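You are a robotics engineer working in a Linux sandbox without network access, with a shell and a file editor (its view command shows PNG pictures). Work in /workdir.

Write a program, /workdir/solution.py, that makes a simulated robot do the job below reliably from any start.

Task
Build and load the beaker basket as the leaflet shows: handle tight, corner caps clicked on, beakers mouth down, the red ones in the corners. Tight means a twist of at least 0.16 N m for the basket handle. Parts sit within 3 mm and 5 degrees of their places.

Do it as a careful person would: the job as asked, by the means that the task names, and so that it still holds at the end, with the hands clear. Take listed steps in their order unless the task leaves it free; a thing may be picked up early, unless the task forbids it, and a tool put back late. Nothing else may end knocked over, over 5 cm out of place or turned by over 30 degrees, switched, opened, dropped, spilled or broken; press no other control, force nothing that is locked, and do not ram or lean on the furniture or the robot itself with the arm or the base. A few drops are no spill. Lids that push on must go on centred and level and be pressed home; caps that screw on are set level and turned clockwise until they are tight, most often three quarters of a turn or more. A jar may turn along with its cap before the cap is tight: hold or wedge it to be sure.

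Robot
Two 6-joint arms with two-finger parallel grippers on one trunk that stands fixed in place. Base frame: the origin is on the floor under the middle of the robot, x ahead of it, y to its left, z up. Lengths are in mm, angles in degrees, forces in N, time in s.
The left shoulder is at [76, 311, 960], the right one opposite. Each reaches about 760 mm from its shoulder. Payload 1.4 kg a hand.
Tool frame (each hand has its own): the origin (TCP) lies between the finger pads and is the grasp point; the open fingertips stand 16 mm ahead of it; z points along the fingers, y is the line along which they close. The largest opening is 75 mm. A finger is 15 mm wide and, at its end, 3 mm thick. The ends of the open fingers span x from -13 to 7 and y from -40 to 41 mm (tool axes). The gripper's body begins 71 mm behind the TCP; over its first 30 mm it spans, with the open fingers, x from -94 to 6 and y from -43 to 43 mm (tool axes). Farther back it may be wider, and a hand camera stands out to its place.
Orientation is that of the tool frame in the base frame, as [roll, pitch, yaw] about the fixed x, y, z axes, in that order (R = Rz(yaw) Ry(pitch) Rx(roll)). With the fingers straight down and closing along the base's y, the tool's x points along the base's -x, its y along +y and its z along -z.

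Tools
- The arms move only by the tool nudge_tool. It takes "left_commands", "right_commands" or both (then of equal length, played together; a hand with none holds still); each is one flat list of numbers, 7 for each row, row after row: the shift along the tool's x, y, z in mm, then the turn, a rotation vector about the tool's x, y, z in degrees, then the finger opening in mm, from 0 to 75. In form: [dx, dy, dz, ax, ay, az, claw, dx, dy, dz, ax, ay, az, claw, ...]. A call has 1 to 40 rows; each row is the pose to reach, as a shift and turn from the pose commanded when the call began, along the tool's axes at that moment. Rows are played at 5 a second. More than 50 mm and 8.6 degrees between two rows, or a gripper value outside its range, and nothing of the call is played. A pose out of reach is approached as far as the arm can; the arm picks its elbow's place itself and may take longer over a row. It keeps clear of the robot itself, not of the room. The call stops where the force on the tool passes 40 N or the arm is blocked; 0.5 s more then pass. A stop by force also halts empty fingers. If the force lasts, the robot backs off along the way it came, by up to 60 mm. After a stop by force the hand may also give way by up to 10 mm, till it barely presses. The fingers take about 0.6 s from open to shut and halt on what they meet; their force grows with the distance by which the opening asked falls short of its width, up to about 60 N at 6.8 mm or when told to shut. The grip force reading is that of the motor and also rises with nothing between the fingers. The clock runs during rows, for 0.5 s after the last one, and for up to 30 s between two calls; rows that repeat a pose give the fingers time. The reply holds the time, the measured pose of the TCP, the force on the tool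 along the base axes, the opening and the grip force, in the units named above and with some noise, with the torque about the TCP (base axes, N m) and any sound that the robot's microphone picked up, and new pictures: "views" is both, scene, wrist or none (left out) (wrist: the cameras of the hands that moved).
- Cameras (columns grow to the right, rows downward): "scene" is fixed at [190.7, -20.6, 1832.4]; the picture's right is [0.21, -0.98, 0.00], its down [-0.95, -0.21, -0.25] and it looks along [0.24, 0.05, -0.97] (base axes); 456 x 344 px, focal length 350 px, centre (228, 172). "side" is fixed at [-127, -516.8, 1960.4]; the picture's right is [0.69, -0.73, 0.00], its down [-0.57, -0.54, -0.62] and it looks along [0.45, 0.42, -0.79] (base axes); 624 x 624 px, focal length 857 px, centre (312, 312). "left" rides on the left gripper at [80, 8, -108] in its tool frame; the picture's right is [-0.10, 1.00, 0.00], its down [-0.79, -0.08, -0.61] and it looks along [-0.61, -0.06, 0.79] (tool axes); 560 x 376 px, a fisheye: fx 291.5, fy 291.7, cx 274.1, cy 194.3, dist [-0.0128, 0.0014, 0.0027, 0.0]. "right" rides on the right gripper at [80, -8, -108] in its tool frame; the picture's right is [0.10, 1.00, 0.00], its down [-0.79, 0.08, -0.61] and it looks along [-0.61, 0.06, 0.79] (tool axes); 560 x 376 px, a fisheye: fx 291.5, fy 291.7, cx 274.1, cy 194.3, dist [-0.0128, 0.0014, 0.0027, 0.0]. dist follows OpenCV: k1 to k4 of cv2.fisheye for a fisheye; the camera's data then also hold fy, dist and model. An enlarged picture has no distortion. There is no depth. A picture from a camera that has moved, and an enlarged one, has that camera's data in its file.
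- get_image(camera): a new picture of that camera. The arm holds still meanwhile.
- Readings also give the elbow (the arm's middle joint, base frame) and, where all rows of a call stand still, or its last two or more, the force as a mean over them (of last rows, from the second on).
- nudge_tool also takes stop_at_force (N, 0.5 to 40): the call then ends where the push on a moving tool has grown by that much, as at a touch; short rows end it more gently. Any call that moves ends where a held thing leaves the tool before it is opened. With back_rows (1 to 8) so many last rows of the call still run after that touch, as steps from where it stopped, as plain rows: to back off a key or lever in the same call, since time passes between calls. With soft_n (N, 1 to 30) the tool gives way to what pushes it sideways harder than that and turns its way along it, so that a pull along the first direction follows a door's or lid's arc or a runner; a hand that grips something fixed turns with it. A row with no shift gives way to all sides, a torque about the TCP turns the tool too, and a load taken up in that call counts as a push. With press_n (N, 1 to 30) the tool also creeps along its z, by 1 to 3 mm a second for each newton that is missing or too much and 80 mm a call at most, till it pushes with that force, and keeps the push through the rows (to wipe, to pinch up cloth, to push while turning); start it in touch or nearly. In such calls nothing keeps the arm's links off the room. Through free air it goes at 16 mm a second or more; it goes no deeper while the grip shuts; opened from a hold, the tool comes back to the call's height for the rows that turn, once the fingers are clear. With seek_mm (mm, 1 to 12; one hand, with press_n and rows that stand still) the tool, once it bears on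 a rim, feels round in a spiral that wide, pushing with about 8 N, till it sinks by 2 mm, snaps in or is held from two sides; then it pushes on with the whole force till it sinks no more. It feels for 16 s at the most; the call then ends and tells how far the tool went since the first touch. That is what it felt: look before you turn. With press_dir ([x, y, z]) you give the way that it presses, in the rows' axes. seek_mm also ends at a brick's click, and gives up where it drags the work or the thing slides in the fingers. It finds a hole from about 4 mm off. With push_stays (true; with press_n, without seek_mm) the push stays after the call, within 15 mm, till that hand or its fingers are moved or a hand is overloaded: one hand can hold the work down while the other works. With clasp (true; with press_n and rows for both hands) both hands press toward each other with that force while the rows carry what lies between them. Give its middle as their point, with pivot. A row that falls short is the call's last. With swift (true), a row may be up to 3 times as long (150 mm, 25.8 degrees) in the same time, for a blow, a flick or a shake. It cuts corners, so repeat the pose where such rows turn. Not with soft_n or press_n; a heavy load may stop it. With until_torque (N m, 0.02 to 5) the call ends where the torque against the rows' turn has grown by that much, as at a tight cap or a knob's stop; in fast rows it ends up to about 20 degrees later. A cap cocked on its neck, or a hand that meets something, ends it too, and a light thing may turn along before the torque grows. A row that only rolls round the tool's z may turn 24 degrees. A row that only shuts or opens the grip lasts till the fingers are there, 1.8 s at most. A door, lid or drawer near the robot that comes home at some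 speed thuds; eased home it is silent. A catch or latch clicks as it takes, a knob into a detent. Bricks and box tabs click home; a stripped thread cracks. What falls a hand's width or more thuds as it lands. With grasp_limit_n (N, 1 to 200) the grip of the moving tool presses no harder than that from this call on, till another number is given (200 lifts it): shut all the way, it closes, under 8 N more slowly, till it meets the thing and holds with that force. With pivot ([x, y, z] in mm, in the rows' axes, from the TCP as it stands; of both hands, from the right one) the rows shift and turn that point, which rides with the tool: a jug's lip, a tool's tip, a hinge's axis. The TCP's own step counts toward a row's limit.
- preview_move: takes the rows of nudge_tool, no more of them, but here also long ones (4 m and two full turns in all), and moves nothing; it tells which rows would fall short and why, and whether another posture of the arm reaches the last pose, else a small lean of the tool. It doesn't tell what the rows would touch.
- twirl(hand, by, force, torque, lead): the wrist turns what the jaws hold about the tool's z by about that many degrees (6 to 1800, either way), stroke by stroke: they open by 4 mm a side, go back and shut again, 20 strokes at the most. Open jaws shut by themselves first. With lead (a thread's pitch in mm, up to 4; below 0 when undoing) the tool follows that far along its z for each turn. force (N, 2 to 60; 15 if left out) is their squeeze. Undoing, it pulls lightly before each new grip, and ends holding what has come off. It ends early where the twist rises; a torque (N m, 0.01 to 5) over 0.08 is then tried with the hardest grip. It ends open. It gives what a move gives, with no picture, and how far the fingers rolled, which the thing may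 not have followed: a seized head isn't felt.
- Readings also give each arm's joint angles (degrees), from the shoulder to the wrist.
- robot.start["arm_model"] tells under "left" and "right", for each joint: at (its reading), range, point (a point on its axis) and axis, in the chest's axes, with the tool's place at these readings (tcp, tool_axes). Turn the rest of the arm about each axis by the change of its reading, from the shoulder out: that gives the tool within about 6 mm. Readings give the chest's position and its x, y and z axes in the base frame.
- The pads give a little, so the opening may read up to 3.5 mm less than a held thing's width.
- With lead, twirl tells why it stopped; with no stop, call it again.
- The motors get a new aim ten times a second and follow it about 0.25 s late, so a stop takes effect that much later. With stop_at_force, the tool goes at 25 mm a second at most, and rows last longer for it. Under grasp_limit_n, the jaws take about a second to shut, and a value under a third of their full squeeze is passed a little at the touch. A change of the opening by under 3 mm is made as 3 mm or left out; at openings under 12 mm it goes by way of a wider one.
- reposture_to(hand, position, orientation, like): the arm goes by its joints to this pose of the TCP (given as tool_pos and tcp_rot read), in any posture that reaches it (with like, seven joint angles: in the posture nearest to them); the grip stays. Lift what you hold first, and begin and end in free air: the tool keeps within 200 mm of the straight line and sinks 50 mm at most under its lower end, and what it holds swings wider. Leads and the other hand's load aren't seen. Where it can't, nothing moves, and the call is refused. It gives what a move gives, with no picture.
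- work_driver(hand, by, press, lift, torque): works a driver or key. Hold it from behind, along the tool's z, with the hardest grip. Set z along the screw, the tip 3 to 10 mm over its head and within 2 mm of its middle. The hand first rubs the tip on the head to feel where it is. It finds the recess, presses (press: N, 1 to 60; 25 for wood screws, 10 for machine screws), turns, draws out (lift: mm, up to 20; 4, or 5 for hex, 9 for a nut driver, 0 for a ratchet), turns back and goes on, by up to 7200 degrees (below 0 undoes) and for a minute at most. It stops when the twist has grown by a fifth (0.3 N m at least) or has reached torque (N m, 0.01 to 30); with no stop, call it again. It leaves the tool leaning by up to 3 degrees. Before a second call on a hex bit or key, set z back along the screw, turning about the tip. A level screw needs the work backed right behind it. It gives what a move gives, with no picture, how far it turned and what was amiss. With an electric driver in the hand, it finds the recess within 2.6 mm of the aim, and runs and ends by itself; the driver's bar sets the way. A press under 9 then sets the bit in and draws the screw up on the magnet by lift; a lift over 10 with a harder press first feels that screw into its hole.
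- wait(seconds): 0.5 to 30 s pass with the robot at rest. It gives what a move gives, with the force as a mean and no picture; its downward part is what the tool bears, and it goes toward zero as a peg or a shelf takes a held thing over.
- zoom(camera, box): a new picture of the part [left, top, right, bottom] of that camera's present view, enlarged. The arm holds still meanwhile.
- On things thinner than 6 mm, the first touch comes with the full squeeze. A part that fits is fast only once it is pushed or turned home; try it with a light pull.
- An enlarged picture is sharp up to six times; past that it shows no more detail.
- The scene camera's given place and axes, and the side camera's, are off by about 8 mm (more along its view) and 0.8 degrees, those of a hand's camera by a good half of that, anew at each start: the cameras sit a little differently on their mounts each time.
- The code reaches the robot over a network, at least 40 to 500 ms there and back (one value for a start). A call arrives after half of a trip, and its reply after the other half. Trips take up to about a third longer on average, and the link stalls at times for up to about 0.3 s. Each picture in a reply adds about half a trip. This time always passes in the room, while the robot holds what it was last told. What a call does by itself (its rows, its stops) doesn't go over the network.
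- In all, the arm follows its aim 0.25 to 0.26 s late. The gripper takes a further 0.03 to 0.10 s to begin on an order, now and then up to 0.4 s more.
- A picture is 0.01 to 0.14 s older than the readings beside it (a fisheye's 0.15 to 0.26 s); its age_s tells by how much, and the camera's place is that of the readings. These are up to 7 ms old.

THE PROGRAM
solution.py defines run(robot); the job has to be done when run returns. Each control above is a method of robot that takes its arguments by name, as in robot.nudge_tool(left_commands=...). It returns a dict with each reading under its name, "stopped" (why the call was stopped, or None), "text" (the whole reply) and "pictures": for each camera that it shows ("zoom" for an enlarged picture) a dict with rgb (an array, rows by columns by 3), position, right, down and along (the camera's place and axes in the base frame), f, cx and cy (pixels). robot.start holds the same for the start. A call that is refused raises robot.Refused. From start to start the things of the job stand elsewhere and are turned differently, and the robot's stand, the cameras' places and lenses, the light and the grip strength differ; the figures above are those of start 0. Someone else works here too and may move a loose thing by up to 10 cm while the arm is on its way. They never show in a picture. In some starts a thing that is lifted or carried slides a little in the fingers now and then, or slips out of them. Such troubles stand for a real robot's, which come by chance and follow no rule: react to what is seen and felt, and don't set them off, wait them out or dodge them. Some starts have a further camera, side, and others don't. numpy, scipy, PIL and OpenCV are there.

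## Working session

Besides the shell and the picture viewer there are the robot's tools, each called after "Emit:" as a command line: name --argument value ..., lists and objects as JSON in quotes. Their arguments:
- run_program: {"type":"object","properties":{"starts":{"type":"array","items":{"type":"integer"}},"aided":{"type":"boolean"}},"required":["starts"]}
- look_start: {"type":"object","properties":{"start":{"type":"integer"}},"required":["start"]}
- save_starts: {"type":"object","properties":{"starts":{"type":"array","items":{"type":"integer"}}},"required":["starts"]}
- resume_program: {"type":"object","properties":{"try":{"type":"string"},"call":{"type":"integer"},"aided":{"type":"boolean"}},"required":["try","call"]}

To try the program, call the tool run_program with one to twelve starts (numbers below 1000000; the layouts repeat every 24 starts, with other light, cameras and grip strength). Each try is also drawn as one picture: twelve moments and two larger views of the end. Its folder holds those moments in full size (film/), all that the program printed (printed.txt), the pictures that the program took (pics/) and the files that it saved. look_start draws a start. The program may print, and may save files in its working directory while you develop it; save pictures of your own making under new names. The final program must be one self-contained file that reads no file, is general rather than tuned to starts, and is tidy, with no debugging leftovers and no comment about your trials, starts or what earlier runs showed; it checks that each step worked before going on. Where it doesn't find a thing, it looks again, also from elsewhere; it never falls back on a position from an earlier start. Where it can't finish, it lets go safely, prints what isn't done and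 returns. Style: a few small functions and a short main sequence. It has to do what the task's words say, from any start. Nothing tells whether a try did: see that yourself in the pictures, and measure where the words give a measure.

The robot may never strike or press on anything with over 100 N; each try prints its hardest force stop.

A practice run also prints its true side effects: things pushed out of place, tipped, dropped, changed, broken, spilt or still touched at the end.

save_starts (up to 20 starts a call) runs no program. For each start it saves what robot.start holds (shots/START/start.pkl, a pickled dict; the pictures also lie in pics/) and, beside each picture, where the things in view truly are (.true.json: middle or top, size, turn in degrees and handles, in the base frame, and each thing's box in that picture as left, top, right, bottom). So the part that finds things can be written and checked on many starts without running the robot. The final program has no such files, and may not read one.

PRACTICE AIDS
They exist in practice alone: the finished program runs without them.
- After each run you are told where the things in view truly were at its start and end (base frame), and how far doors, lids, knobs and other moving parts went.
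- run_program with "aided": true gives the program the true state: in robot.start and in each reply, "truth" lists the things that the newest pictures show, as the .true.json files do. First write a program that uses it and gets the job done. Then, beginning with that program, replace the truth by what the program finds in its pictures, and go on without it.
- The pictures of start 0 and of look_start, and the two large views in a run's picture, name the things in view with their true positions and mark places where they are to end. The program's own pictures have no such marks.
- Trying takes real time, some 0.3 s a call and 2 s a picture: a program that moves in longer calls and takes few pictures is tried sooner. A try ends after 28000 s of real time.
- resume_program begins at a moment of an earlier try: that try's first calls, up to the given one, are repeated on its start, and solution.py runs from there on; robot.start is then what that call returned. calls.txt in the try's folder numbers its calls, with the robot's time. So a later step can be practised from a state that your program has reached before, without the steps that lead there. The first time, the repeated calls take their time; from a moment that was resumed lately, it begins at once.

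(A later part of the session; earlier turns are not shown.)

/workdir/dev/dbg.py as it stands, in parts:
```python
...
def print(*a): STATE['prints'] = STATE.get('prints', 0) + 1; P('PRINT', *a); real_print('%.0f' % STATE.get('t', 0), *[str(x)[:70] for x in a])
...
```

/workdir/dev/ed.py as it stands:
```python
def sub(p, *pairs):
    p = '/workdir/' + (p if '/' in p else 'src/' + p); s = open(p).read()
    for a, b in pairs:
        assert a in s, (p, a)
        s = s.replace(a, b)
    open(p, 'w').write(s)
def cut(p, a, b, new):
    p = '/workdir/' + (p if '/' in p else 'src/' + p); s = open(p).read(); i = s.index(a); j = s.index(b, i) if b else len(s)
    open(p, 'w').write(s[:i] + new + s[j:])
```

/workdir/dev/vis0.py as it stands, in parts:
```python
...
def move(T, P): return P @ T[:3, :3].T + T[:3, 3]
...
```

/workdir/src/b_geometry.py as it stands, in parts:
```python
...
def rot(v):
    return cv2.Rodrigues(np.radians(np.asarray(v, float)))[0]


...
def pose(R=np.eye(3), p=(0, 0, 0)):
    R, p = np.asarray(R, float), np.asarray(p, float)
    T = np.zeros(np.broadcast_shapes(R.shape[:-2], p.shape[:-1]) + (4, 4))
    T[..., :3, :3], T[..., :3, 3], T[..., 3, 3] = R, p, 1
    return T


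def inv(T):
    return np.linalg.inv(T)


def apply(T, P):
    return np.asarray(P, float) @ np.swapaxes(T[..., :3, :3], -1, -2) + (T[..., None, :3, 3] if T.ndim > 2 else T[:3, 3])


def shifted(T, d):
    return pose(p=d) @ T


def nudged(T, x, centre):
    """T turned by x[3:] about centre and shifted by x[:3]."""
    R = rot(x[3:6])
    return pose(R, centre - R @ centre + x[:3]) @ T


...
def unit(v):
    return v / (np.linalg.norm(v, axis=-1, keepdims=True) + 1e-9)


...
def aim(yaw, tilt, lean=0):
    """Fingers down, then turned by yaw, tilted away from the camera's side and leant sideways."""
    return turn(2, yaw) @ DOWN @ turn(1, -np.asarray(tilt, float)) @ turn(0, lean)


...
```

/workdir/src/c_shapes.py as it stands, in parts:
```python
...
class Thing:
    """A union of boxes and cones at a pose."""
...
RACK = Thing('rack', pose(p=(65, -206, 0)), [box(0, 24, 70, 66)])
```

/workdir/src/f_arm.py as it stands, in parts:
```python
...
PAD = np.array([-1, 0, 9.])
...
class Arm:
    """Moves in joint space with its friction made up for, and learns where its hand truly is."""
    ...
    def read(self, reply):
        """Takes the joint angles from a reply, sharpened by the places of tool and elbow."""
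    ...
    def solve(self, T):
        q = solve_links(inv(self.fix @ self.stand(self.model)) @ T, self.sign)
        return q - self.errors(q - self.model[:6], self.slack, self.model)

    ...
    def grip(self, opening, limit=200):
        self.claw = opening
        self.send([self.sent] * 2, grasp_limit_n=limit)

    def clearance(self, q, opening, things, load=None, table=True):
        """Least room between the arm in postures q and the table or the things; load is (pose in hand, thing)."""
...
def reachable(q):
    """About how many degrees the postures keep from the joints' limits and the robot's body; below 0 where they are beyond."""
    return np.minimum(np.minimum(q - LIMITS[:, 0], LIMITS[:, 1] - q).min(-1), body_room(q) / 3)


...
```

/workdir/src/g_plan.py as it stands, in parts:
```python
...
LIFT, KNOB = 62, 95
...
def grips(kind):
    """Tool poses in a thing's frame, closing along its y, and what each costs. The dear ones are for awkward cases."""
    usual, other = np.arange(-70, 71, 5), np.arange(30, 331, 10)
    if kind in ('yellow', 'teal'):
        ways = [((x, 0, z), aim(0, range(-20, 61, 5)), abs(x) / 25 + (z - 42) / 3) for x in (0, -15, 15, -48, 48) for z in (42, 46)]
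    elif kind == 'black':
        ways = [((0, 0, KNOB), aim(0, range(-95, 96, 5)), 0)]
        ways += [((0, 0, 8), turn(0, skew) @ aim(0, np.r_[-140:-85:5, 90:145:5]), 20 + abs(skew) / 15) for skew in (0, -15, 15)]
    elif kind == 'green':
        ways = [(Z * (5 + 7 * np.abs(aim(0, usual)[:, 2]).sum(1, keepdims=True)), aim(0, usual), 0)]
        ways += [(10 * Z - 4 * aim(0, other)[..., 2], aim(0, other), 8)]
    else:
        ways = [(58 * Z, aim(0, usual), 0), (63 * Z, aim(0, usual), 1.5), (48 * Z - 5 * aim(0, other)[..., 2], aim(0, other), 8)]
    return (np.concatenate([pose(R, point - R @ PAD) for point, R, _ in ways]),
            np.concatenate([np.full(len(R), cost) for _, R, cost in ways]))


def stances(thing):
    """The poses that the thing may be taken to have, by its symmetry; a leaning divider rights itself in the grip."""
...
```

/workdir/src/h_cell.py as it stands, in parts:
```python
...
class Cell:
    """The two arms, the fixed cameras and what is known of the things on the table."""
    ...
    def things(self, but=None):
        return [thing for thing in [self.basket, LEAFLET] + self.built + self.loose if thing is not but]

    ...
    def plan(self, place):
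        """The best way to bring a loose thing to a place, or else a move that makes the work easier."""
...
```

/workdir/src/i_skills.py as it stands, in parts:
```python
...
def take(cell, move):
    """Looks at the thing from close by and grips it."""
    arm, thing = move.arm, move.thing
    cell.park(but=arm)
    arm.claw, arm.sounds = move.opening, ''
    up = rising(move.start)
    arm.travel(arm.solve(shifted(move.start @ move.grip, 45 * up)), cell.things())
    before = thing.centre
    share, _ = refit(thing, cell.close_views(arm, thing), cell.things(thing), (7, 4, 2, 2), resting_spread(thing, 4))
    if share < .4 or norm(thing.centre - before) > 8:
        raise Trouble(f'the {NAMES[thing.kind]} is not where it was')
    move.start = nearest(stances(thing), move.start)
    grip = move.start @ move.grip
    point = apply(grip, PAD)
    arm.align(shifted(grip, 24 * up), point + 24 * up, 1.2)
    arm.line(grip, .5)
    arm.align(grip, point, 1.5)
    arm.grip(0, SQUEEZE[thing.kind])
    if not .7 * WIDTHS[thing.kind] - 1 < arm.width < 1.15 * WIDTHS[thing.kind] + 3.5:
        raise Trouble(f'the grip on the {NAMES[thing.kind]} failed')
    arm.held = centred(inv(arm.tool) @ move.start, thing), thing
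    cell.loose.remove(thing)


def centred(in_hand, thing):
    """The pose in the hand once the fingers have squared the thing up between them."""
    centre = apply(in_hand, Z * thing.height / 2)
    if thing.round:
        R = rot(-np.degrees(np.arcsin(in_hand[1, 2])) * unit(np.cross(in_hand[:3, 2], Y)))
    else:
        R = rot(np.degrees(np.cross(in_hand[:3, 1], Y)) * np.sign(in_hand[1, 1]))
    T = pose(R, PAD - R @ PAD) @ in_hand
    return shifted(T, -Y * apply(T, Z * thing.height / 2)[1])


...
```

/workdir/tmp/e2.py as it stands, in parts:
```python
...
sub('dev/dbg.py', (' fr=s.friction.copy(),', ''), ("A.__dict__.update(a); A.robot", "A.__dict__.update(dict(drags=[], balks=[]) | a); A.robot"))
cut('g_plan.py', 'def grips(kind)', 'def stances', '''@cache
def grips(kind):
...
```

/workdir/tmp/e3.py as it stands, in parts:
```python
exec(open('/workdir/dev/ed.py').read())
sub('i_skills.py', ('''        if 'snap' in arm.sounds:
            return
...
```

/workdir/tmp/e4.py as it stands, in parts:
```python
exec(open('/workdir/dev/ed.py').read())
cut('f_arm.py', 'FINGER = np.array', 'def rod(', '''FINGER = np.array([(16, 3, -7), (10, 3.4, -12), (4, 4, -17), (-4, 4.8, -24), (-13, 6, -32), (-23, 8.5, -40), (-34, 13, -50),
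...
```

```bash
cd /workdir && cat src/e_parts.py; ls runs/027_start31 runs/027_start31/film | head -50
```

```text
# ---------------------------------------------------------------- the parts in pictures

def outline(thing, view):
    """Points of the thing's outline in a view, with the picture normals that point inward."""
    found, rims = [], []
    for hull in thing.hulls:
        P = apply(thing.pose, hull)
        if view.scale(P).max() > view.f / 20:
            return np.zeros((0, 3)), np.zeros((0, 2))
        P = P[cv2.convexHull(view.px(P).astype('f4'), returnPoints=False)[:, 0]]
        uv, after = view.px(P), np.roll(P, -1, 0)
        inward = unit(np.roll(uv, -1, 0) - uv)[:, ::-1] * (-1, 1)
        length = np.r_[0, np.cumsum(norm(np.cross(after - P, unit(P - view.eye))))]
        at = np.interp(np.arange(.5, length[-1], 1.5 if thing.height < 30 else 3), length, np.arange(len(length)))
        edge = at.astype(int)
        found.append((P[edge] + (after - P)[edge] * (at - edge)[:, None], inward[edge]))
        rims.append((inward, (uv * inward).sum(1)))
    P, inward = map(np.vstack, zip(*found))
    beyond = view.px(P) - inward
    free = np.all([(beyond @ normal.T - level).min(1) < 0 for normal, level in rims], 0)
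    return P[free], inward[free]


def top_rim(thing, view):
    """Points round the flat top of a round part, with their picture normals."""
    P = apply(thing.pose, thing.hulls[-1][40:])[::1 if thing.height > 30 else 2]
    uv = view.px(P)
    return P, unit(np.roll(uv, 1, 0) - np.roll(uv, -1, 0))[:, ::-1] * (-1, 1)


def refit(thing, views, others, reaches, spread):
    """Moves the thing onto its outline in the views; gives the share of the outline that agrees, and its length.

    The share of a hidden thing is a half. From close by a flat top mirrors the room and loses its hue, so its rim is found by brightness.
    """
    def edges_at(T, reach):
        thing.pose, found = T, [np.zeros((0, 9))]
        for view in views:
            P, inward = outline(thing, view)
            parts = [(view.mask(thing.kind), P, inward, True)]
            if thing.round and thing.kind != 'black' and T[2, 2] > .9 and view.near:
                below = apply(inv(T), P)[:, 2] < thing.height - 1.5
                parts = [(view.mask(thing.kind), P[below], inward[below], True), (view.grey, *top_rim(thing, view), False)]
            for image, P, normal, signed in parts:
                seen = view.shows(P, [other for other in others if other.may_hide(thing, view.eye)])
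                if seen.any():
                    found.append(find_edges(view, image, P[seen], normal[seen], signed, reach, .1))
                    found[-1][:, 8] = np.maximum(found[-1][:, 8], .4 if view.near else .8)
        return np.vstack(found)

    thing.pose, _, agree = fit(thing.pose, thing.centre, edges_at, reaches, spread)
    return (agree.sum() + 2.5) / (len(agree) + 5), len(agree)


def resting_spread(thing, shift):
    """How far a thing that rests on the table may be from its guess, as an information matrix."""
    level = turn(2, np.degrees(np.arctan2(thing.pose[1, 0], thing.pose[0, 0])))
    tilts = (1, 1) if thing.round and abs(thing.pose[2, 2]) > .9 else (4, 4) if thing.round else (10, 1)
    axes = np.kron(np.eye(2), level)
    return axes @ np.diag(1 / np.square([shift, shift, 1.2 if thing.round else 3, *tilts, shift])) @ axes.T


def resting_poses(kind, fallen):
    """The ways in which a thing may rest with its middle over the origin."""
    yaws = np.arange(0, 360, 10)
    if kind in ('yellow', 'teal'):
        yaws = np.arange(-90, 90, 3)
        ways = [turn(2, yaws) @ turn(0, roll) for roll in (0, 15, -15, 32, -32) + (90, -90, 60, -60) * fallen]
    elif kind == 'black':
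        ways = [turn(2, yaws) @ turn(1, 88)] + [turn(2, [0])] * fallen
    else:
        ways = [turn(2, [0])] + [turn(2, yaws) @ turn(1, 90 if kind == 'green' else 95), turn(0, [180])] * fallen
    thing = Thing(kind)
    for R in ways:
        T = pose(R, -R @ thing.centre)
        yield shifted(T, Z * (4 * (not thing.round) - apply(T[0], np.vstack(thing.hulls))[:, 2].min()))


def likeness(kind, views, others):
    """A function that tells how well points in space match the kind's colour in all views that have them."""
    images = []
    for view in views:
        if kind == 'black':
            mask, hidden = blur(view.mask(kind), view.detail * 3), view.cover(view.screens, 2)
        else:
            mask = cv2.dilate(view.mask(kind), np.ones((3, 3)))
            hidden = view.cover([*view.screens, *others]) & (mask < .3) | view.cover([o for o in others if o.kind == kind], 2)
        for colour in HUES:
            hidden |= (view.mask(colour) > .4) & (colour != kind)
        images.append((view, np.where(hidden, 0, mask).astype('f4'), (~hidden).astype('f4')))

    def rate(P):
        total, count = np.zeros(P.shape[:-1]), np.full(P.shape[:-1], .5)
        for view, mask, free in images:
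            uv, framed = view.px(P), view.frames(P)
            total += sample(mask, uv) * framed
            count += sample(free, uv) * framed
        return total / count
    return rate


def guesses(kind, rate, basket, fallen):
    """Resting poses all over the table and in the basket, the likeliest first."""
    model = Thing(kind)
    skin, ends = model.skin(), np.vstack(model.hulls)[::5 if model.round else 1]
    rim = ends - 4 * unit(ends - model.centre)
    shell = ends + 8 * unit((ends - model.centre) * (1, 1, .1))
    shell = shell[model.distance(shell) > 4]
    grid = np.mgrid[-205:300 if fallen else 250:3, -325:440 if fallen else 340:3, 0:1].reshape(3, -1).T
    grid[np.abs(apply(inv(basket.pose), grid)).max(1) < WALL, 2] = FLOOR
    poses = []
    for T in resting_poses(kind, fallen):
        value = rate(grid + apply(T[0], model.centre))
        places = grid[np.argsort(-value)[:min((value > .12).sum(), 4000 if kind == 'black' else 800)]]
        few = [P[np.linspace(1, len(P) - 2, 4).astype(int)] for P in (skin, shell)]
        value = np.array([rate(places[:, None] + P) @ np.repeat([1, -.5], 4) for P in apply(T, np.vstack(few))]).T
        place, way = np.unravel_index(np.argsort(-value, None)[:700], value.shape)
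        poses.append(shifted(T[way], places[place]))
    T = np.concatenate(poses)
    value = np.array([1, .6, -.8]) @ [rate(apply(T, P)).mean(1) for P in (skin, rim, shell)]
    return T[np.argsort(-value)[:(value > .2).sum()]]


def search(kind, views, others, fallen=False):
    """The likeliest thing of a kind that the views show apart from the others, the basket first, or None."""
    rate, tried, best = likeness(kind, views, others), [], (.38 if fallen else .55, None)
    for T in guesses(kind, rate, others[0], fallen):
        thing = Thing(kind, T)
        if any(norm(thing.points() - before).mean() < 8 for before in tried) or any(overlap(thing, o) for o in others):
            continue
        tried.append(thing.points())
        share, length = refit(thing, views, others, (8, 5, 3, 3), resting_spread(thing, 10))
        likely = rate(apply(thing.pose, thing.skin())).mean()
        if share > best[0] and length > 20 and likely > .2 and not any(overlap(thing, other) for other in others):
            best = share, thing
        if len(tried) >= (2 if best[0] > .75 else 5 if best[0] > .55 else 10):
            break
    return best[1]


def overlap(thing, other):
    """Whether a good part of the thing lies in the other."""
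    if norm(thing.centre - other.centre) > 200:
        return False
    slack = 4 if not other.round and other.kind == thing.kind else 0
    return (other.distance(apply(thing.pose, thing.skin())) < slack).mean() > .15


runs/027_start31:
calls.txt
ck129.pkl
ck168.pkl
ck207.pkl
ck221.pkl
ck233.pkl
ck245.pkl
ck257.pkl
ck269.pkl
ck281.pkl
ck293.pkl
ck305.pkl
ck317.pkl
ck52.pkl
ck88.pkl
film
film.png
log.pkl
out.txt
pics
printed.txt
solution.py
views.pkl

runs/027_start31/film:
00_0s.png
01_23s.png
02_62s.png
03_94s.png
04_124s.png
05_168s.png
06_229s.png
07_278s.png
08_340s.png
09_406s.png
10_574s.png
11_662s.png
```

```bash
cd /workdir && cat dev/dbg.py; cp runs/027_start31/film.png tmp/a.png
```

```text
# ================================================================ development hooks
import pickle, time, traceback
np.set_printoptions(precision=2, suppress=True, linewidth=220)
OUT = open('out.txt', 'w'); LOG = []; VIEWS = []; STATE = {}
real_print = print; T00 = time.time()
def P(*a): real_print('%6.1f' % STATE.get('t', 0), *a, file=OUT, flush=True)
def keep(view, tag):
    d = dict(tag=tag, pose=view.pose, told=view.told, f=view.f, middle=view.middle, t=STATE.get('t', 0), png=cv2.imencode('.png', view.rgb)[1], screens=[(s.kind, s.pose, s.pieces) for s in view.screens])
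    with open('views.pkl', 'ab') as f: pickle.dump(d, f)
    STATE['nv'] = STATE.get('nv', -1) + 1; return STATE['nv']
def wrap(owner, name):
    def deco(f):
        old = getattr(owner, name) if owner else globals()[name]
        new = lambda *a, **k: f(old, *a, **k)
        setattr(owner, name, new) if owner else globals().__setitem__(name, new)
    return deco
@wrap(Arm, 'read')
def _(old, s, r):
    old(s, r); STATE['t'] = r.get('clock', 0)
    if r.get('stopped'): P('STOP', s.side, r['stopped'], r[s.side + '_ft_force'], r[s.side + '_ft_torque'], s.width)
    for line in r.get('text', '').splitlines():
        if not line.startswith(('left', 'right', 'clock', 'chest', 'stopped', 'heard')) and s.q is not None and r is not s.robot.start: P('TEXT', line[:200])
    if STATE['t'] > STATE.get('limit', 2700) or STATE.get('prints', 0) > STATE.get('maxprints', 11): STATE['limit'] = STATE['maxprints'] = 1e9; raise SystemExit('dev limit')
    if 'heard' in r: P('KEY heard', repr(r['heard']))
@wrap(Arm, 'send')
def _(old, s, c, **k):
    q0 = s.q
    try: old(s, c, **k)
    finally: LOG.append(dict(what='send', side=s.side, t=STATE['t'], c=np.array(c), q0=q0, q=s.q, w=s.width, claw=s.claw, F=np.r_[s.reply[s.side + '_ft_force'], s.reply[s.side + '_ft_torque']]))
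@wrap(Arm, 'learn')
def _(old, s, view, known):
    e = offset(view.pose, s.camera(s.q, s.slack, s.model), s.tool[:3, 3]); old(s, view, known)
    LOG.append(dict(what='learn', side=s.side, q=s.q, slack=s.slack, C=view.pose, known=known, base=s.base, mount=s.mount, model=s.model.copy())); P('learn', s.side, len(s.sightings), e)
job = run
def print(*a): STATE['prints'] = STATE.get('prints', 0) + 1; P('PRINT', *a); real_print('%.0f' % STATE.get('t', 0), *[str(x)[:70] for x in a])
@wrap(None, 'stroke')
def _(old, arm, h, tilt, yaws, twists):
    n = len(twists); m = len(LOG)
    try: return old(arm, h, tilt, yaws, twists)
    finally:
        P('  STROKE', (100 * np.array(twists[n:])).round().astype(int), 'Fz', np.array([e['F'][2] for e in LOG[m:]]).round().astype(int))
        if 'truth' in arm.robot.start: P('  TRUE', [(t['centre'], t['yaw'], t['tilt']) for t in truth('handle') + truth('divider')[:1]])
@wrap(None, 'best_stroke')
def _(old, *a):
    r = old(*a); P('STROKES', r[0].side, r[1], r[2][[0, -1]]); return r
@wrap(None, 'locate_basket')
def _(old, *a):
    r = old(*a); STATE.setdefault('shares', []).append(r[1]); return r
@wrap(None, 'sits')
def _(old, thing, place, *a):
    r = old(thing, place, *a); P('  SITS' if r else '  OFF', thing.kind, thing.centre - place.centre, 'tilt %.1f' % np.degrees(np.arccos(min(1, thing.pose[2, 2])))); return r
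def run(robot):
    STATE['robot'] = robot = Counted(robot)
    try: main(robot)
    except BaseException: P(traceback.format_exc()); real_print(traceback.format_exc()[-300:])
    finally:
        pickle.dump(LOG, open('log.pkl', 'wb')); P('cpu', time.process_time(), 'MB', __import__('resource').getrusage(0).ru_maxrss // 1024, 'wall', time.time() - T00)
def truth(kind=None):
    r = STATE['robot'].get_image(camera='scene'); t = r.get('truth') or []; t = t['things'] if isinstance(t, dict) else t
    return [x for x in t if kind is None or kind in x['name']]
@wrap(None, 'refit')
def _(old, thing, views, others, reaches, spread):
    T = thing.pose; r = old(thing, views, others, reaches, spread)
    if not STATE.get('seeking'):
        if STATE.get('lastviews') is not views: STATE['lastviews'] = views; STATE['ids'] = [keep(v, 'close') for v in views]
        P('  refit', thing.kind, STATE['ids'], '%.2f %d' % r, 'at', thing.centre, 'moved', offset(thing.pose, T, thing.centre))
        LOG.append(dict(what='refit', t=STATE['t'], kind=thing.kind, ids=STATE['ids'], T0=T, T=thing.pose, others=[(o.kind, o.pose, o.pieces) for o in others], reaches=reaches, spread=spread, share=r[0]))
    return r
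@wrap(Cell, 'seek')
def _(old, s, views, fallen):
    ids = [keep(v, 'survey') for v in views] if not fallen else ''
    STATE['seeking'] = 1; old(s, views, fallen); STATE['seeking'] = 0; P('seek', fallen, ids, [(t.kind[:3], *t.centre.round().astype(int).tolist()) for t in s.loose])
    LOG.append(dict(what='seek', ids=ids, built=[(o.kind, o.pose) for o in s.built], loose=[(o.kind, o.pose) for o in s.loose]))
@wrap(Cell, 'plan')
def _(old, s, place):
    m = old(s, place); P('PLAN', m.thing.kind, m.place.pose[:3, 3], 'RELAY' * (m.place is not place), m.arm.side, 'from', m.thing.centre, 'tilt %.0f cost %.1f' % (np.degrees(np.arctan2(m.grip[0, 2], -m.grip[2, 2])), m.cost), 'at', apply(m.grip, PAD), 'rooms', np.array(m.rooms), 'open', m.opening, 'q', m.arm.solve(m.start @ m.grip).round(), m.arm.solve(m.end @ m.grip).round()); return m
@wrap(Arm, 'align')
def _(old, s, goal, point, *a):
    n = len(LOG); e0 = offset(goal, s.tool, apply(s.tool @ inv(goal), point)); old(s, goal, point, *a)
    P('  align', len(LOG) - n, 'calls', e0[:3], '->', offset(goal, s.tool, apply(s.tool @ inv(goal), point)))
def where(s): return (s.tool @ s.held[0])[:3, 3] if s.held else apply(s.tool, PAD)
@wrap(Arm, 'line')
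def _(old, s, goal, *a, **k):
    old(s, goal, *a, **k); P('  line', where(s), 'err', offset(s.tool, np.reshape(goal, (-1, 4, 4))[-1], where(s)))
@wrap(Arm, 'push')
def _(old, s, force, *a, **k):
    w = where(s); old(s, force, *a, **k); P('  push', force, w, '->', where(s), 'F', s.sounds)
@wrap(Arm, 'grip')
def _(old, s, *a, **k):
    old(s, *a, **k); P('  grip', a, s.width, s.reply[s.side + '_grip_force'])
class Counted:
    def __init__(s, r): s.r, s.start, s.Refused = r, r.start, r.Refused
    def __getattr__(s, name):
        def call(**k):
            STATE['calls'] = STATE.get('calls', 0) + 1; r = getattr(s.r, name)(**k); STATE['text'] = r.get('text'); return r
        return call
def tdump(t): return dict(t.__dict__)
def tload(d): t = Thing.__new__(Thing); t.__dict__.update(d); return t
LISTS = ('loose', 'built', 'places')
def checkpoint(c, step=None):
    n = STATE['calls']; P('CHECKPOINT', n, step)
    pickle.dump(dict(start={k: v for k, v in c.robot.start.items()} if 'ck' not in STATE else STATE['ck'], arms=[{k: v for k, v in a.__dict__.items() if k not in ('robot', 'held', 'reply', 'lens')} | dict(reply={k: v for k, v in a.reply.items() if k != 'pictures'}, lens={k: v for k, v in a.lens.items() if k != 'rgb'}) for a in c.arms], held=[a.held and (a.held[0], tdump(a.held[1])) for a in c.arms], step=step,
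        rest={k: v for k, v in c.__dict__.items() if k not in ('robot', 'arms', 'basket', 'clicked') + LISTS}, lists={k: list(map(tdump, getattr(c, k))) for k in LISTS}, basket=tdump(c.basket)), open(f'ck{n}.pkl', 'wb'))
    STATE.setdefault('ck', f'ck{n}.pkl')
def restore(robot, run, n):
    d = pickle.load(open(f'/workdir/runs/{run}/ck{n}.pkl', 'rb')); c = Cell.__new__(Cell); robot.start = d['start'] if isinstance(d['start'], dict) else pickle.load(open(f'/workdir/runs/{run}/' + d['start'], 'rb'))['start']; STATE['calls'] = n; STATE['step'] = d['step']
    c.robot, c.arms, c.basket = robot, [], tload(d['basket']); c.__dict__.update(d['rest']); c.__dict__.update({k: list(map(tload, v)) for k, v in d['lists'].items()})
    for a, h in zip(d['arms'], d['held']):
        A = Arm.__new__(Arm); A.__dict__.update(dict(drags=[], balks=[]) | a); A.robot = robot; A.held = h and (h[0], tload(h[1])); c.arms.append(A)
    return c
@wrap(Cell, 'follow_basket')
def _(old, s):
    T = s.basket.pose; STATE['shares'] = []; r = old(s); sh = STATE['shares']
    if s.basket.pose is not T or len(sh) > 1: P('  BASKET', offset(s.basket.pose, np.eye(4), np.zeros(3))[[0, 1, 5]], 'share %.2f %.2f' % (sh[0], max(sh)), len(sh))
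    return r
@wrap(None, 'fill')
def _(old, c, place):
    checkpoint(c, c.places.index(place)); old(c, place)
@wrap(None, 'tighten')
def _(old, c, h):
    checkpoint(c, 'tighten'); old(c, h)
def true_near(c, thing):
    t = truth()
    if not t: return
    if 'B' not in STATE: STATE['B'] = np.r_[np.round((inv(c.arms[0].stand(c.arms[0].model))[:2, 3] + c.arms[0].foot[:2] - (45, 40)) / 50) * 50 + (45, 40), 742]
    x = min(t, key=lambda x: norm(x['centre'] - STATE['B'] - thing.centre)); P('  TRUE', x['name'], x['centre'] - STATE['B'], 'yaw', x['yaw'], 'tilt', x['tilt'])
@wrap(None, 'release')
def _(old, c, move):
    thing = move.thing
    try: old(c, move)
    finally:
        if 'truth' in c.robot.start: true_near(c, thing)
```

View /workdir/runs/027_start31/film.png

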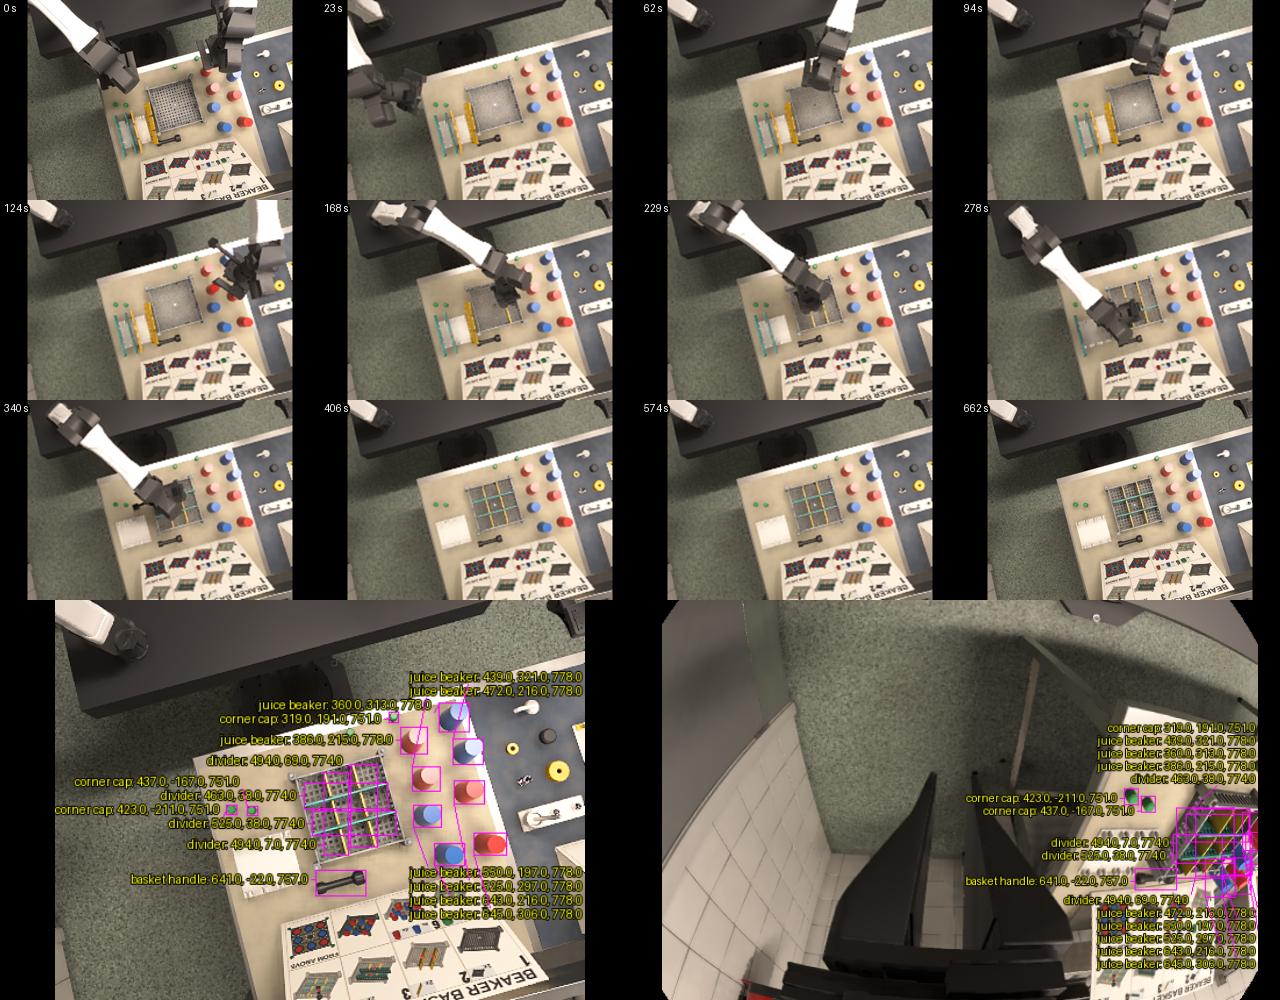

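```bash
cd /workdir && cat > tmp/h1.py <<'EOF'
exec(open('/workdir/dev/lib.py').read())
def tload(d): t = Thing.__new__(Thing); t.__dict__.update(d); return t
def load(run, n):
    d = pickle.load(open(f'/workdir/runs/{run}/ck{n}.pkl', 'rb')); c = Cell.__new__(Cell)
    c.robot, c.arms, c.basket = None, [], tload(d['basket']); c.__dict__.update(d['rest']); c.__dict__.update({k: list(map(tload, v)) for k, v in d['lists'].items()})
    for a, h in zip(d['arms'], d['held']):
        A = Arm.__new__(Arm); A.__dict__.update(dict(drags=[], balks=[]) | a); A.held = h and (h[0], tload(h[1])); c.arms.append(A)
    return c
if __name__ == '__main__':
  for ck in (207, 221):
    c = load('027_start31', ck)
    h = [t for t in c.loose if t.kind == 'black'][0]
    print(h.centre, h.pose[:3, 2])
    rng = np.random.default_rng(0); n = 60000
    R = aim(rng.uniform(-180, 180, n), rng.uniform(-30, 70, n), rng.uniform(-60, 60, n))
    ax = h.pose[:3, 2]
    skew = np.degrees(np.arcsin(R[:, :, 1] @ ax)); roll = np.degrees(np.arcsin(R[:, 2, 1]))
    for z, w in ((8, 26), (35, 15), (50, 15), (65, 15), (95, 31)):
        for arm in c.arms:
            T = pose(R, apply(h.pose, z * Z) - R @ PAD)
            q, hi = arm.solve(T), arm.solve(shifted(T, LIFT * Z))
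            m = np.minimum(reachable(q), reachable(hi)); ok = (m > 1) & (np.abs(skew) < 50) & (np.abs(roll) < 40)
            if not ok.any(): print(z, arm.side, 'none'); continue
            idx = np.flatnonzero(ok)[:3000]
            wide = w + 16
            room = arm.clearance(q[idx], wide, c.things(h), table=False); tab = arm.clearance(q[idx], wide, [])
            good = (room > 2) & (tab > 1.5)
            print(z, arm.side, ok.sum(), good.sum())
            for lim in (10, 20, 30, 40, 50):
                g = good & (np.abs(skew[idx]) < lim)
                if g.any():
                    k = np.flatnonzero(g)[np.argmax(np.minimum(m[idx][g], 15) + np.minimum(room[g], 10) - np.abs(roll[idx][g]) / 4)]; j = idx[k]
                    print('    skew<%d: n %d skew %.0f roll %.0f tilt %.0f margin %.0f room %.0f table %.0f' % (lim, g.sum(), skew[j], roll[j], np.degrees(np.arccos(-R[j, 2, 2])), m[j], room[k], tab[k]), q[j].round(), 'z', R[j, :, 2], 'x', R[j, :, 0])
EOF
python3 tmp/h1.py
```

```text
[141.34 -68.31  14.55] [0.01 1.   0.04]
8 right 5286 22
    skew<20: n 3 skew 16 roll -3 tilt 45 margin 12 room 4 table 2 [ 15.  75.  42.  33.  56. -51.] z [ 0.24  0.67 -0.7 ] x [-0.16 -0.68 -0.71]
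    skew<30: n 17 skew 22 roll 2 tilt 50 margin 19 room 8 table 2 [ 14.  74.  46.  26.  52. -42.] z [ 0.26  0.72 -0.64] x [-0.27 -0.59 -0.76]
    skew<40: n 22 skew 22 roll 2 tilt 50 margin 19 room 8 table 2 [ 14.  74.  46.  26.  52. -42.] z [ 0.26  0.72 -0.64] x [-0.27 -0.59 -0.76]
    skew<50: n 22 skew 22 roll 2 tilt 50 margin 19 room 8 table 2 [ 14.  74.  46.  26.  52. -42.] z [ 0.26  0.72 -0.64] x [-0.27 -0.59 -0.76]
8 left 1819 0
35 right 4768 0
35 left 2399 0
50 right 4485 7
    skew<50: n 7 skew 46 roll 7 tilt 43 margin 19 room 3 table 3 [ 21.  72.  48.  20.  72. -13.] z [ 0.43  0.53 -0.73] x [-0.59 -0.44 -0.67]
50 left 2765 0
65 right 4173 18
    skew<40: n 5 skew 37 roll 9 tilt 48 margin 14 room 3 table 3 [ 21.  76.  42.  22.  63. -19.] z [ 0.36  0.65 -0.67] x [-0.51 -0.47 -0.72]
    skew<50: n 18 skew 50 roll 15 tilt 45 margin 15 room 7 table 2 [22. 75. 44. 21. 69. -4.] z [ 0.42  0.57 -0.7 ] x [-0.68 -0.31 -0.66]
65 left 3095 0
95 right 3528 0
95 left 3729 0
[145.84 -62.64  14.13] [-0.    1.    0.05]
8 right 4898 10
    skew<30: n 10 skew 22 roll 2 tilt 50 margin 13 room 8 table 2 [ 15.  76.  41.  28.  52. -42.] z [ 0.26  0.72 -0.64] x [-0.27 -0.59 -0.76]
    skew<40: n 10 skew 22 roll 2 tilt 50 margin 13 room 8 table 2 [ 15.  76.  41.  28.  52. -42.] z [ 0.26  0.72 -0.64] x [-0.27 -0.59 -0.76]
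    skew<50: n 10 skew 22 roll 2 tilt 50 margin 13 room 8 table 2 [ 15.  76.  41.  28.  52. -42.] z [ 0.26  0.72 -0.64] x [-0.27 -0.59 -0.76]
8 left 1789 0
35 right 4405 0
35 left 2344 0
50 right 4118 13
    skew<40: n 1 skew 36 roll 3 tilt 43 margin 2 room 2 table 4 [ 21.  78.  34.  30.  67. -26.] z [ 0.36  0.58 -0.73] x [-0.45 -0.57 -0.68]
    skew<50: n 13 skew 44 roll 6 tilt 44 margin 15 room 5 table 3 [ 21.  74.  43.  22.  70. -16.] z [ 0.42  0.56 -0.72] x [-0.55 -0.47 -0.69]
50 left 2713 0
65 right 3842 20
    skew<30: n 2 skew 29 roll 5 tilt 51 margin 13 room 2 table 4 [ 20.  77.  41.  20.  58. -27.] z [ 0.33  0.7  -0.63] x [-0.36 -0.52 -0.77]
    skew<40: n 9 skew 39 roll 8 tilt 48 margin 14 room 5 table 3 [ 21.  76.  42.  20.  64. -17.] z [ 0.39  0.64 -0.67] x [-0.51 -0.46 -0.73]
    skew<50: n 20 skew 43 roll 12 tilt 49 margin 17 room 5 table 2 [ 21.  75.  45.  17.  64. -11.] z [ 0.4   0.64 -0.65] x [-0.57 -0.38 -0.73]
65 left 3030 0
95 right 3153 1
    skew<50: n 1 skew 43 roll 12 tilt 49 margin 6 room 2 table 2 [24. 80. 35. 21. 66. -9.] z [ 0.4   0.64 -0.65] x [-0.57 -0.38 -0.73]
95 left 3694 0
```

```bash
cd /workdir && cat > tmp/e1.py <<'EOF'
exec(open('/workdir/dev/ed.py').read())
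sub('g_plan.py', ("20 + abs(skew) / 15) for skew in (0, -15, 15)]", "20 + abs(skew) / 15) for skew in (0, -14, 14, -23, 23)]"))
sub('i_skills.py', ('''    arm.held = centred(inv(arm.tool) @ move.start, thing), thing
''', '''    arm.held = centred(inv(arm.tool) @ move.start, move), thing
'''), ('''def centred(in_hand, thing):
    """The pose in the hand once the fingers have squared the thing up between them."""
    centre = apply(in_hand, Z * thing.height / 2)
    if thing.round:
        R = rot(-np.degrees(np.arcsin(in_hand[1, 2])) * unit(np.cross(in_hand[:3, 2], Y)))
''', '''def centred(in_hand, move):
    """The pose in the hand once the fingers have squared the thing up between them, but for a skew that is meant."""
    if move.thing.round:
        R = rot(np.degrees(np.arcsin(move.grip[2, 1]) - np.arcsin(in_hand[1, 2])) * unit(np.cross(in_hand[:3, 2], Y)))
'''), ("apply(T, Z * thing.height / 2)[1])", "apply(T, Z * apply(inv(T), PAD)[2])[1])"))
EOF
python3 tmp/e1.py; cat > tmp/h2.py <<'EOF'
__name__ = 'x'
exec(open('/workdir/tmp/h1.py').read())
for ck in (207, 221):
    for dx, dy, yaw in ((0, 0, 0), (6, 0, 0), (-6, 0, 0), (0, 0, 5), (0, 0, -5), (10, 10, 0), (0, 40, 0)):
        c = load('027_start31', ck)
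        h = [t for t in c.loose if t.kind == 'black'][0]
        h.pose = nudged(h.pose, np.array([dx, dy, 0, 0, 0, yaw]), h.centre)
        t0 = time.time()
        try:
            m = c.plan(c.places[4]); print(ck, dx, dy, yaw, m.arm.side, 'cost %.1f' % m.cost, np.array(m.rooms), 'skew %.0f' % np.degrees(np.arcsin(m.grip[2, 1])), 'open', m.opening, m.arm.solve(m.start @ m.grip).round(), m.place.centre, '%.0fs' % (time.time() - t0))
        except Trouble as e: print(ck, dx, dy, yaw, e)
EOF
python3 tmp/h2.py
```

```text
207 0 0 0 no way to bring a handle to its place
207 6 0 0 no way to bring a handle to its place
207 -6 0 0 right cost 24.2 [ 3.85 25.  ] skew 23 open 36.0 [ 16.  75.  41.  35.  60. -43.] [-145.66 -212.27   14.62] 14s
207 0 0 5 no way to bring a handle to its place
207 0 0 -5 right cost 23.7 [ 3.97 25.  ] skew 23 open 36.0 [ 17.  72.  47.  29.  63. -38.] [-145.66 -212.27   14.62] 13s
207 10 10 0 no way to bring a handle to its place
207 0 40 0 no way to bring a handle to its place
221 0 0 0 no way to bring a handle to its place
221 6 0 0 no way to bring a handle to its place
221 -6 0 0 no way to bring a handle to its place
221 0 0 5 no way to bring a handle to its place
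221 0 0 -5 right cost 23.9 [ 3.06 25.  ] skew 23 open 36.0 [ 17.  75.  41.  31.  62. -38.] [-139.45 -160.89   14.62] 14s
221 10 10 0 no way to bring a handle to its place
221 0 40 0 no way to bring a handle to its place
```

```bash
cd /workdir && cat > tmp/h3.py <<'EOF'
__name__ = 'x'
exec(open('/workdir/tmp/h1.py').read())
c = load('027_start31', 221); h = [t for t in c.loose if t.kind == 'black'][0]; arm = c.arms[0]
G = grips('black')[0]; S = stances(h)
T = S[:, None] @ G; q = arm.solve(T); hi = arm.solve(shifted(T, LIFT * Z))
m = np.minimum(reachable(q), reachable(hi))
for i, j in zip(*np.nonzero((m > 1) & (np.abs(np.degrees(np.arcsin(G[:, 2, 1]))) > 20)[None] & (T[..., 2, 2] < -.5))):
    print(i, 'skew %.0f tilt %.0f roll %.0f margin %.0f (%.0f)' % (np.degrees(np.arcsin(G[j, 2, 1])), np.degrees(np.arccos(-T[i, j, 2, 2])), np.degrees(np.arcsin(T[i, j, 2, 1])), m[i, j], reachable(q[i, j])), q[i, j].round(), 'table %.1f' % arm.clearance(q[i, j], 44, [])[0], 'self %.1f' % arm.clearance(q[i, j], 44, [h], table=False)[0],
          {o.kind: round(r, 1) for o in c.things(h) + [RACK] if (r := arm.clearance(q[i, j], 44, [o], table=False)[0]) < 10})
EOF
python3 tmp/h3.py
```

```text
0 skew 23 tilt 48 roll 1 margin 12 (17) [ 15.  76.  41.  29.  55. -42.] table 2.1 self 7.1 {'basket': np.float64(6.0), 'rack': np.float64(-9.9)}
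0 skew 23 tilt 53 roll 1 margin 25 (27) [ 14.  72.  51.  18.  52. -40.] table 0.7 self 7.1 {'basket': np.float64(6.2), 'rack': np.float64(-23.3)}
1 skew 23 tilt 41 roll -6 margin 16 (21) [ 18.  73.  45.  29.  66. -45.] table 0.1 self 7.1 {'basket': np.float64(-1.5), 'rack': np.float64(7.3)}
1 skew 23 tilt 46 roll -6 margin 27 (30) [ 17.  70.  54.  19.  62. -44.] table 0.1 self 7.1 {'basket': np.float64(-1.0), 'rack': np.float64(-5.8)}
1 skew 23 tilt 51 roll -6 margin 35 (37) [ 16.  68.  61.  10.  58. -42.] table 0.1 self 7.1 {'basket': np.float64(-0.4), 'rack': np.float64(-19.0)}
1 skew 23 tilt 56 roll -6 margin 41 (42) [ 15.  67.  66.   2.  54. -41.] table -8.4 self 7.1 {'basket': np.float64(1.3), 'rack': np.float64(-30.9)}
3 skew 23 tilt 33 roll -15 margin 12 (19) [ 23.  73.  43.  32.  82. -46.] table -3.1 self 7.0 {'basket': np.float64(-12.4)}
3 skew 23 tilt 38 roll -15 margin 25 (29) [ 22.  68.  53.  22.  77. -46.] table -3.3 self 7.0 {'basket': np.float64(-9.0)}
3 skew 23 tilt 42 roll -15 margin 34 (37) [ 20.  66.  61.  14.  73. -46.] table -3.4 self 7.0 {'basket': np.float64(-8.8), 'rack': np.float64(7.1)}
3 skew 23 tilt 47 roll -15 margin 41 (43) [ 19.  64.  67.   6.  69. -45.] table -3.4 self 7.1 {'basket': np.float64(-7.9), 'rack': np.float64(-5.5)}
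3 skew 23 tilt 52 roll -15 margin 47 (47) [ 18.  63.  72.  -2.  65. -45.] table -3.4 self 7.1 {'basket': np.float64(-7.5), 'rack': np.float64(-18.3)}
3 skew 23 tilt 56 roll -15 margin 47 (47) [ 17.  63.  76.  -9.  60. -44.] table -7.3 self 7.1 {'basket': np.float64(-5.9), 'rack': np.float64(-30.7)}
```

```bash
cd /workdir && cat > tmp/h4.py <<'EOF'
__name__ = 'x'
exec(open('/workdir/tmp/h1.py').read())
c = load('027_start31', 221)
h = [t for t in c.loose if t.kind == 'black'][0]
for early in (0, 1):
    if early: c.built = []; print('EARLY')
    rng = np.random.default_rng(0); n = 400000
    R = aim(rng.uniform(-120, 120, n), rng.uniform(-30, 70, n), rng.uniform(-65, 65, n))
    ax = h.pose[:3, 2]
    skew = np.degrees(np.arcsin(R[:, :, 1] @ ax)); roll = np.degrees(np.arcsin(R[:, 2, 1]))
    k = (np.abs(skew) < 35) & (np.abs(roll) < 50); R, skew, roll = R[k], skew[k], roll[k]
    for z, w in ((8, 26), (30, 15), (50, 15), (68, 15), (95, 31)):
        for arm in c.arms:
            T = pose(R, apply(h.pose, z * Z) - R @ (PAD + (1, 0, 3)))
            q, hi = arm.solve(T), arm.solve(shifted(T, LIFT * Z))
            m = np.minimum(reachable(q), reachable(hi)); ok = (m > 5)
            idx = np.flatnonzero(ok)
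            wide = w + 12
            tab = arm.clearance(q[idx], wide, []); idx, tab = idx[tab > -2][:4000], tab[tab > -2][:4000]
            if not len(idx): print(z, arm.side, 'none'); continue
            room = arm.clearance(q[idx], wide, c.things(h) + [RACK], table=False)
            score = np.minimum(np.minimum(m[idx] / 3, room), tab + 2)
            for lim in (4, 12, 22, 35):
                g = (np.abs(skew[idx]) < lim) & (score > 0)
                if g.any():
                    k = np.flatnonzero(g)[np.argmax(score[g])]; j = idx[k]
                    print(z, arm.side, '    skew<%d: n %d skew %.0f roll %.0f tilt %.0f margin %.0f room %.0f table %.1f' % (lim, g.sum(), skew[j], roll[j], np.degrees(np.arccos(-R[j, 2, 2])), m[j], room[k], tab[k]), q[j].round(), 'z', R[j, :, 2], 'x', R[j, :, 0])
EOF
time python3 tmp/h4.py
```

```text
8 right     skew<4: n 15 skew 2 roll -14 tilt 45 margin 10 room 2 table 0.7 [ 16.  75.  40.  36.  55. -69.] z [ 0.21  0.68 -0.71] x [ 0.13 -0.74 -0.66]
8 right     skew<12: n 52 skew 8 roll -11 tilt 44 margin 9 room 3 table 1.8 [ 16.  75.  40.  35.  57. -62.] z [ 0.23  0.66 -0.72] x [ 0.02 -0.74 -0.67]
8 right     skew<22: n 120 skew 22 roll -5 tilt 43 margin 15 room 4 table 3.6 [ 17.  73.  45.  29.  63. -46.] z [ 0.31  0.6  -0.74] x [-0.22 -0.71 -0.67]
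8 right     skew<35: n 273 skew 29 roll -0 tilt 43 margin 16 room 4 table 5.3 [ 17.  73.  45.  28.  63. -38.] z [ 0.33  0.6  -0.73] x [-0.34 -0.64 -0.69]
30 right     skew<22: n 2 skew 22 roll 30 tilt 32 margin 6 room 1 table 0.7 [16. 79. 36. 37. 73. 81.] z [ 0.34  0.42 -0.84] x [-0.5   0.84  0.21]
30 right     skew<35: n 71 skew 33 roll 33 tilt 33 margin 9 room 4 table 1.0 [17. 77. 39. 34. 78. 70.] z [ 0.39  0.37 -0.84] x [-0.64  0.77  0.04]
50 right     skew<22: n 1 skew 13 roll -18 tilt 37 margin 7 room 0 table 3.6 [ 25.  75.  39.  32.  77. -53.] z [ 0.38  0.46 -0.8 ] x [-0.05 -0.86 -0.52]
50 right     skew<35: n 29 skew 34 roll -4 tilt 42 margin 13 room 3 table 6.6 [ 23.  74.  43.  25.  72. -30.] z [ 0.41  0.53 -0.75] x [-0.38 -0.65 -0.66]
68 right     skew<4: n 1 skew 4 roll -19 tilt 42 margin 6 room 0 table 4.0 [ 24.  76.  38.  31.  66. -62.] z [ 0.3   0.6  -0.74] x [ 0.13 -0.8  -0.59]
68 right     skew<12: n 7 skew 10 roll -12 tilt 46 margin 7 room 1 table 5.3 [ 22.  77.  37.  29.  61. -53.] z [ 0.28  0.66 -0.7 ] x [ 0.01 -0.73 -0.69]
68 right     skew<22: n 14 skew 21 roll -6 tilt 45 margin 5 room 2 table 6.8 [ 23.  77.  36.  28.  64. -41.] z [ 0.32  0.63 -0.7 ] x [-0.18 -0.69 -0.7 ]
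68 right     skew<35: n 36 skew 31 roll -5 tilt 43 margin 9 room 3 table 7.2 [ 24.  75.  40.  25.  72. -31.] z [ 0.41  0.54 -0.73] x [-0.34 -0.66 -0.67]
95 left     skew<35: n 1 skew 28 roll -4 tilt 52 margin 10 room 0 table 8.0 [ 18.  78.  38.  24.  55. -27.] z [ 0.33 -0.71 -0.62] x [-0.34  0.52 -0.78]
EARLY
8 right     skew<4: n 15 skew 2 roll -14 tilt 45 margin 10 room 2 table 0.7 [ 16.  75.  40.  36.  55. -69.] z [ 0.21  0.68 -0.71] x [ 0.13 -0.74 -0.66]
8 right     skew<12: n 52 skew 8 roll -11 tilt 44 margin 9 room 3 table 1.8 [ 16.  75.  40.  35.  57. -62.] z [ 0.23  0.66 -0.72] x [ 0.02 -0.74 -0.67]
8 right     skew<22: n 120 skew 22 roll -5 tilt 43 margin 15 room 4 table 3.6 [ 17.  73.  45.  29.  63. -46.] z [ 0.31  0.6  -0.74] x [-0.22 -0.71 -0.67]
8 right     skew<35: n 273 skew 29 roll -0 tilt 43 margin 16 room 4 table 5.3 [ 17.  73.  45.  28.  63. -38.] z [ 0.33  0.6  -0.73] x [-0.34 -0.64 -0.69]
30 right     skew<22: n 2 skew 22 roll 30 tilt 32 margin 6 room 1 table 0.7 [16. 79. 36. 37. 73. 81.] z [ 0.34  0.42 -0.84] x [-0.5   0.84  0.21]
30 right     skew<35: n 71 skew 33 roll 33 tilt 33 margin 9 room 4 table 1.0 [17. 77. 39. 34. 78. 70.] z [ 0.39  0.37 -0.84] x [-0.64  0.77  0.04]
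50 right     skew<22: n 1 skew 13 roll -18 tilt 37 margin 7 room 0 table 3.6 [ 25.  75.  39.  32.  77. -53.] z [ 0.38  0.46 -0.8 ] x [-0.05 -0.86 -0.52]
50 right     skew<35: n 29 skew 34 roll -4 tilt 42 margin 13 room 3 table 6.6 [ 23.  74.  43.  25.  72. -30.] z [ 0.41  0.53 -0.75] x [-0.38 -0.65 -0.66]
50 left     skew<35: n 5 skew 33 roll -2 tilt 51 margin 7 room 1 table 6.7 [ 23.  80.  34.  21.  63. -19.] z [ 0.41 -0.66 -0.63] x [-0.37  0.51 -0.78]
68 right     skew<4: n 1 skew 4 roll -19 tilt 42 margin 6 room 0 table 4.0 [ 24.  76.  38.  31.  66. -62.] z [ 0.3   0.6  -0.74] x [ 0.13 -0.8  -0.59]
68 right     skew<12: n 7 skew 10 roll -12 tilt 46 margin 7 room 1 table 5.3 [ 22.  77.  37.  29.  61. -53.] z [ 0.28  0.66 -0.7 ] x [ 0.01 -0.73 -0.69]
68 right     skew<22: n 14 skew 21 roll -6 tilt 45 margin 5 room 2 table 6.8 [ 23.  77.  36.  28.  64. -41.] z [ 0.32  0.63 -0.7 ] x [-0.18 -0.69 -0.7 ]
68 right     skew<35: n 36 skew 31 roll -5 tilt 43 margin 9 room 3 table 7.2 [ 24.  75.  40.  25.  72. -31.] z [ 0.41  0.54 -0.73] x [-0.34 -0.66 -0.67]
68 left     skew<35: n 2 skew 32 roll -50 tilt 64 margin 20 room 1 table -1.4 [16. 82. 44.  0. 50. 35.] z [ 0.42 -0.79 -0.44] x [-0.86 -0.19 -0.47]
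95 left     skew<35: n 1 skew 28 roll -4 tilt 52 margin 10 room 0 table 8.0 [ 18.  78.  38.  24.  55. -27.] z [ 0.33 -0.71 -0.62] x [-0.34  0.52 -0.78]
real	0m41.477s
user	0m41.462s
sys	0m4.701s
```

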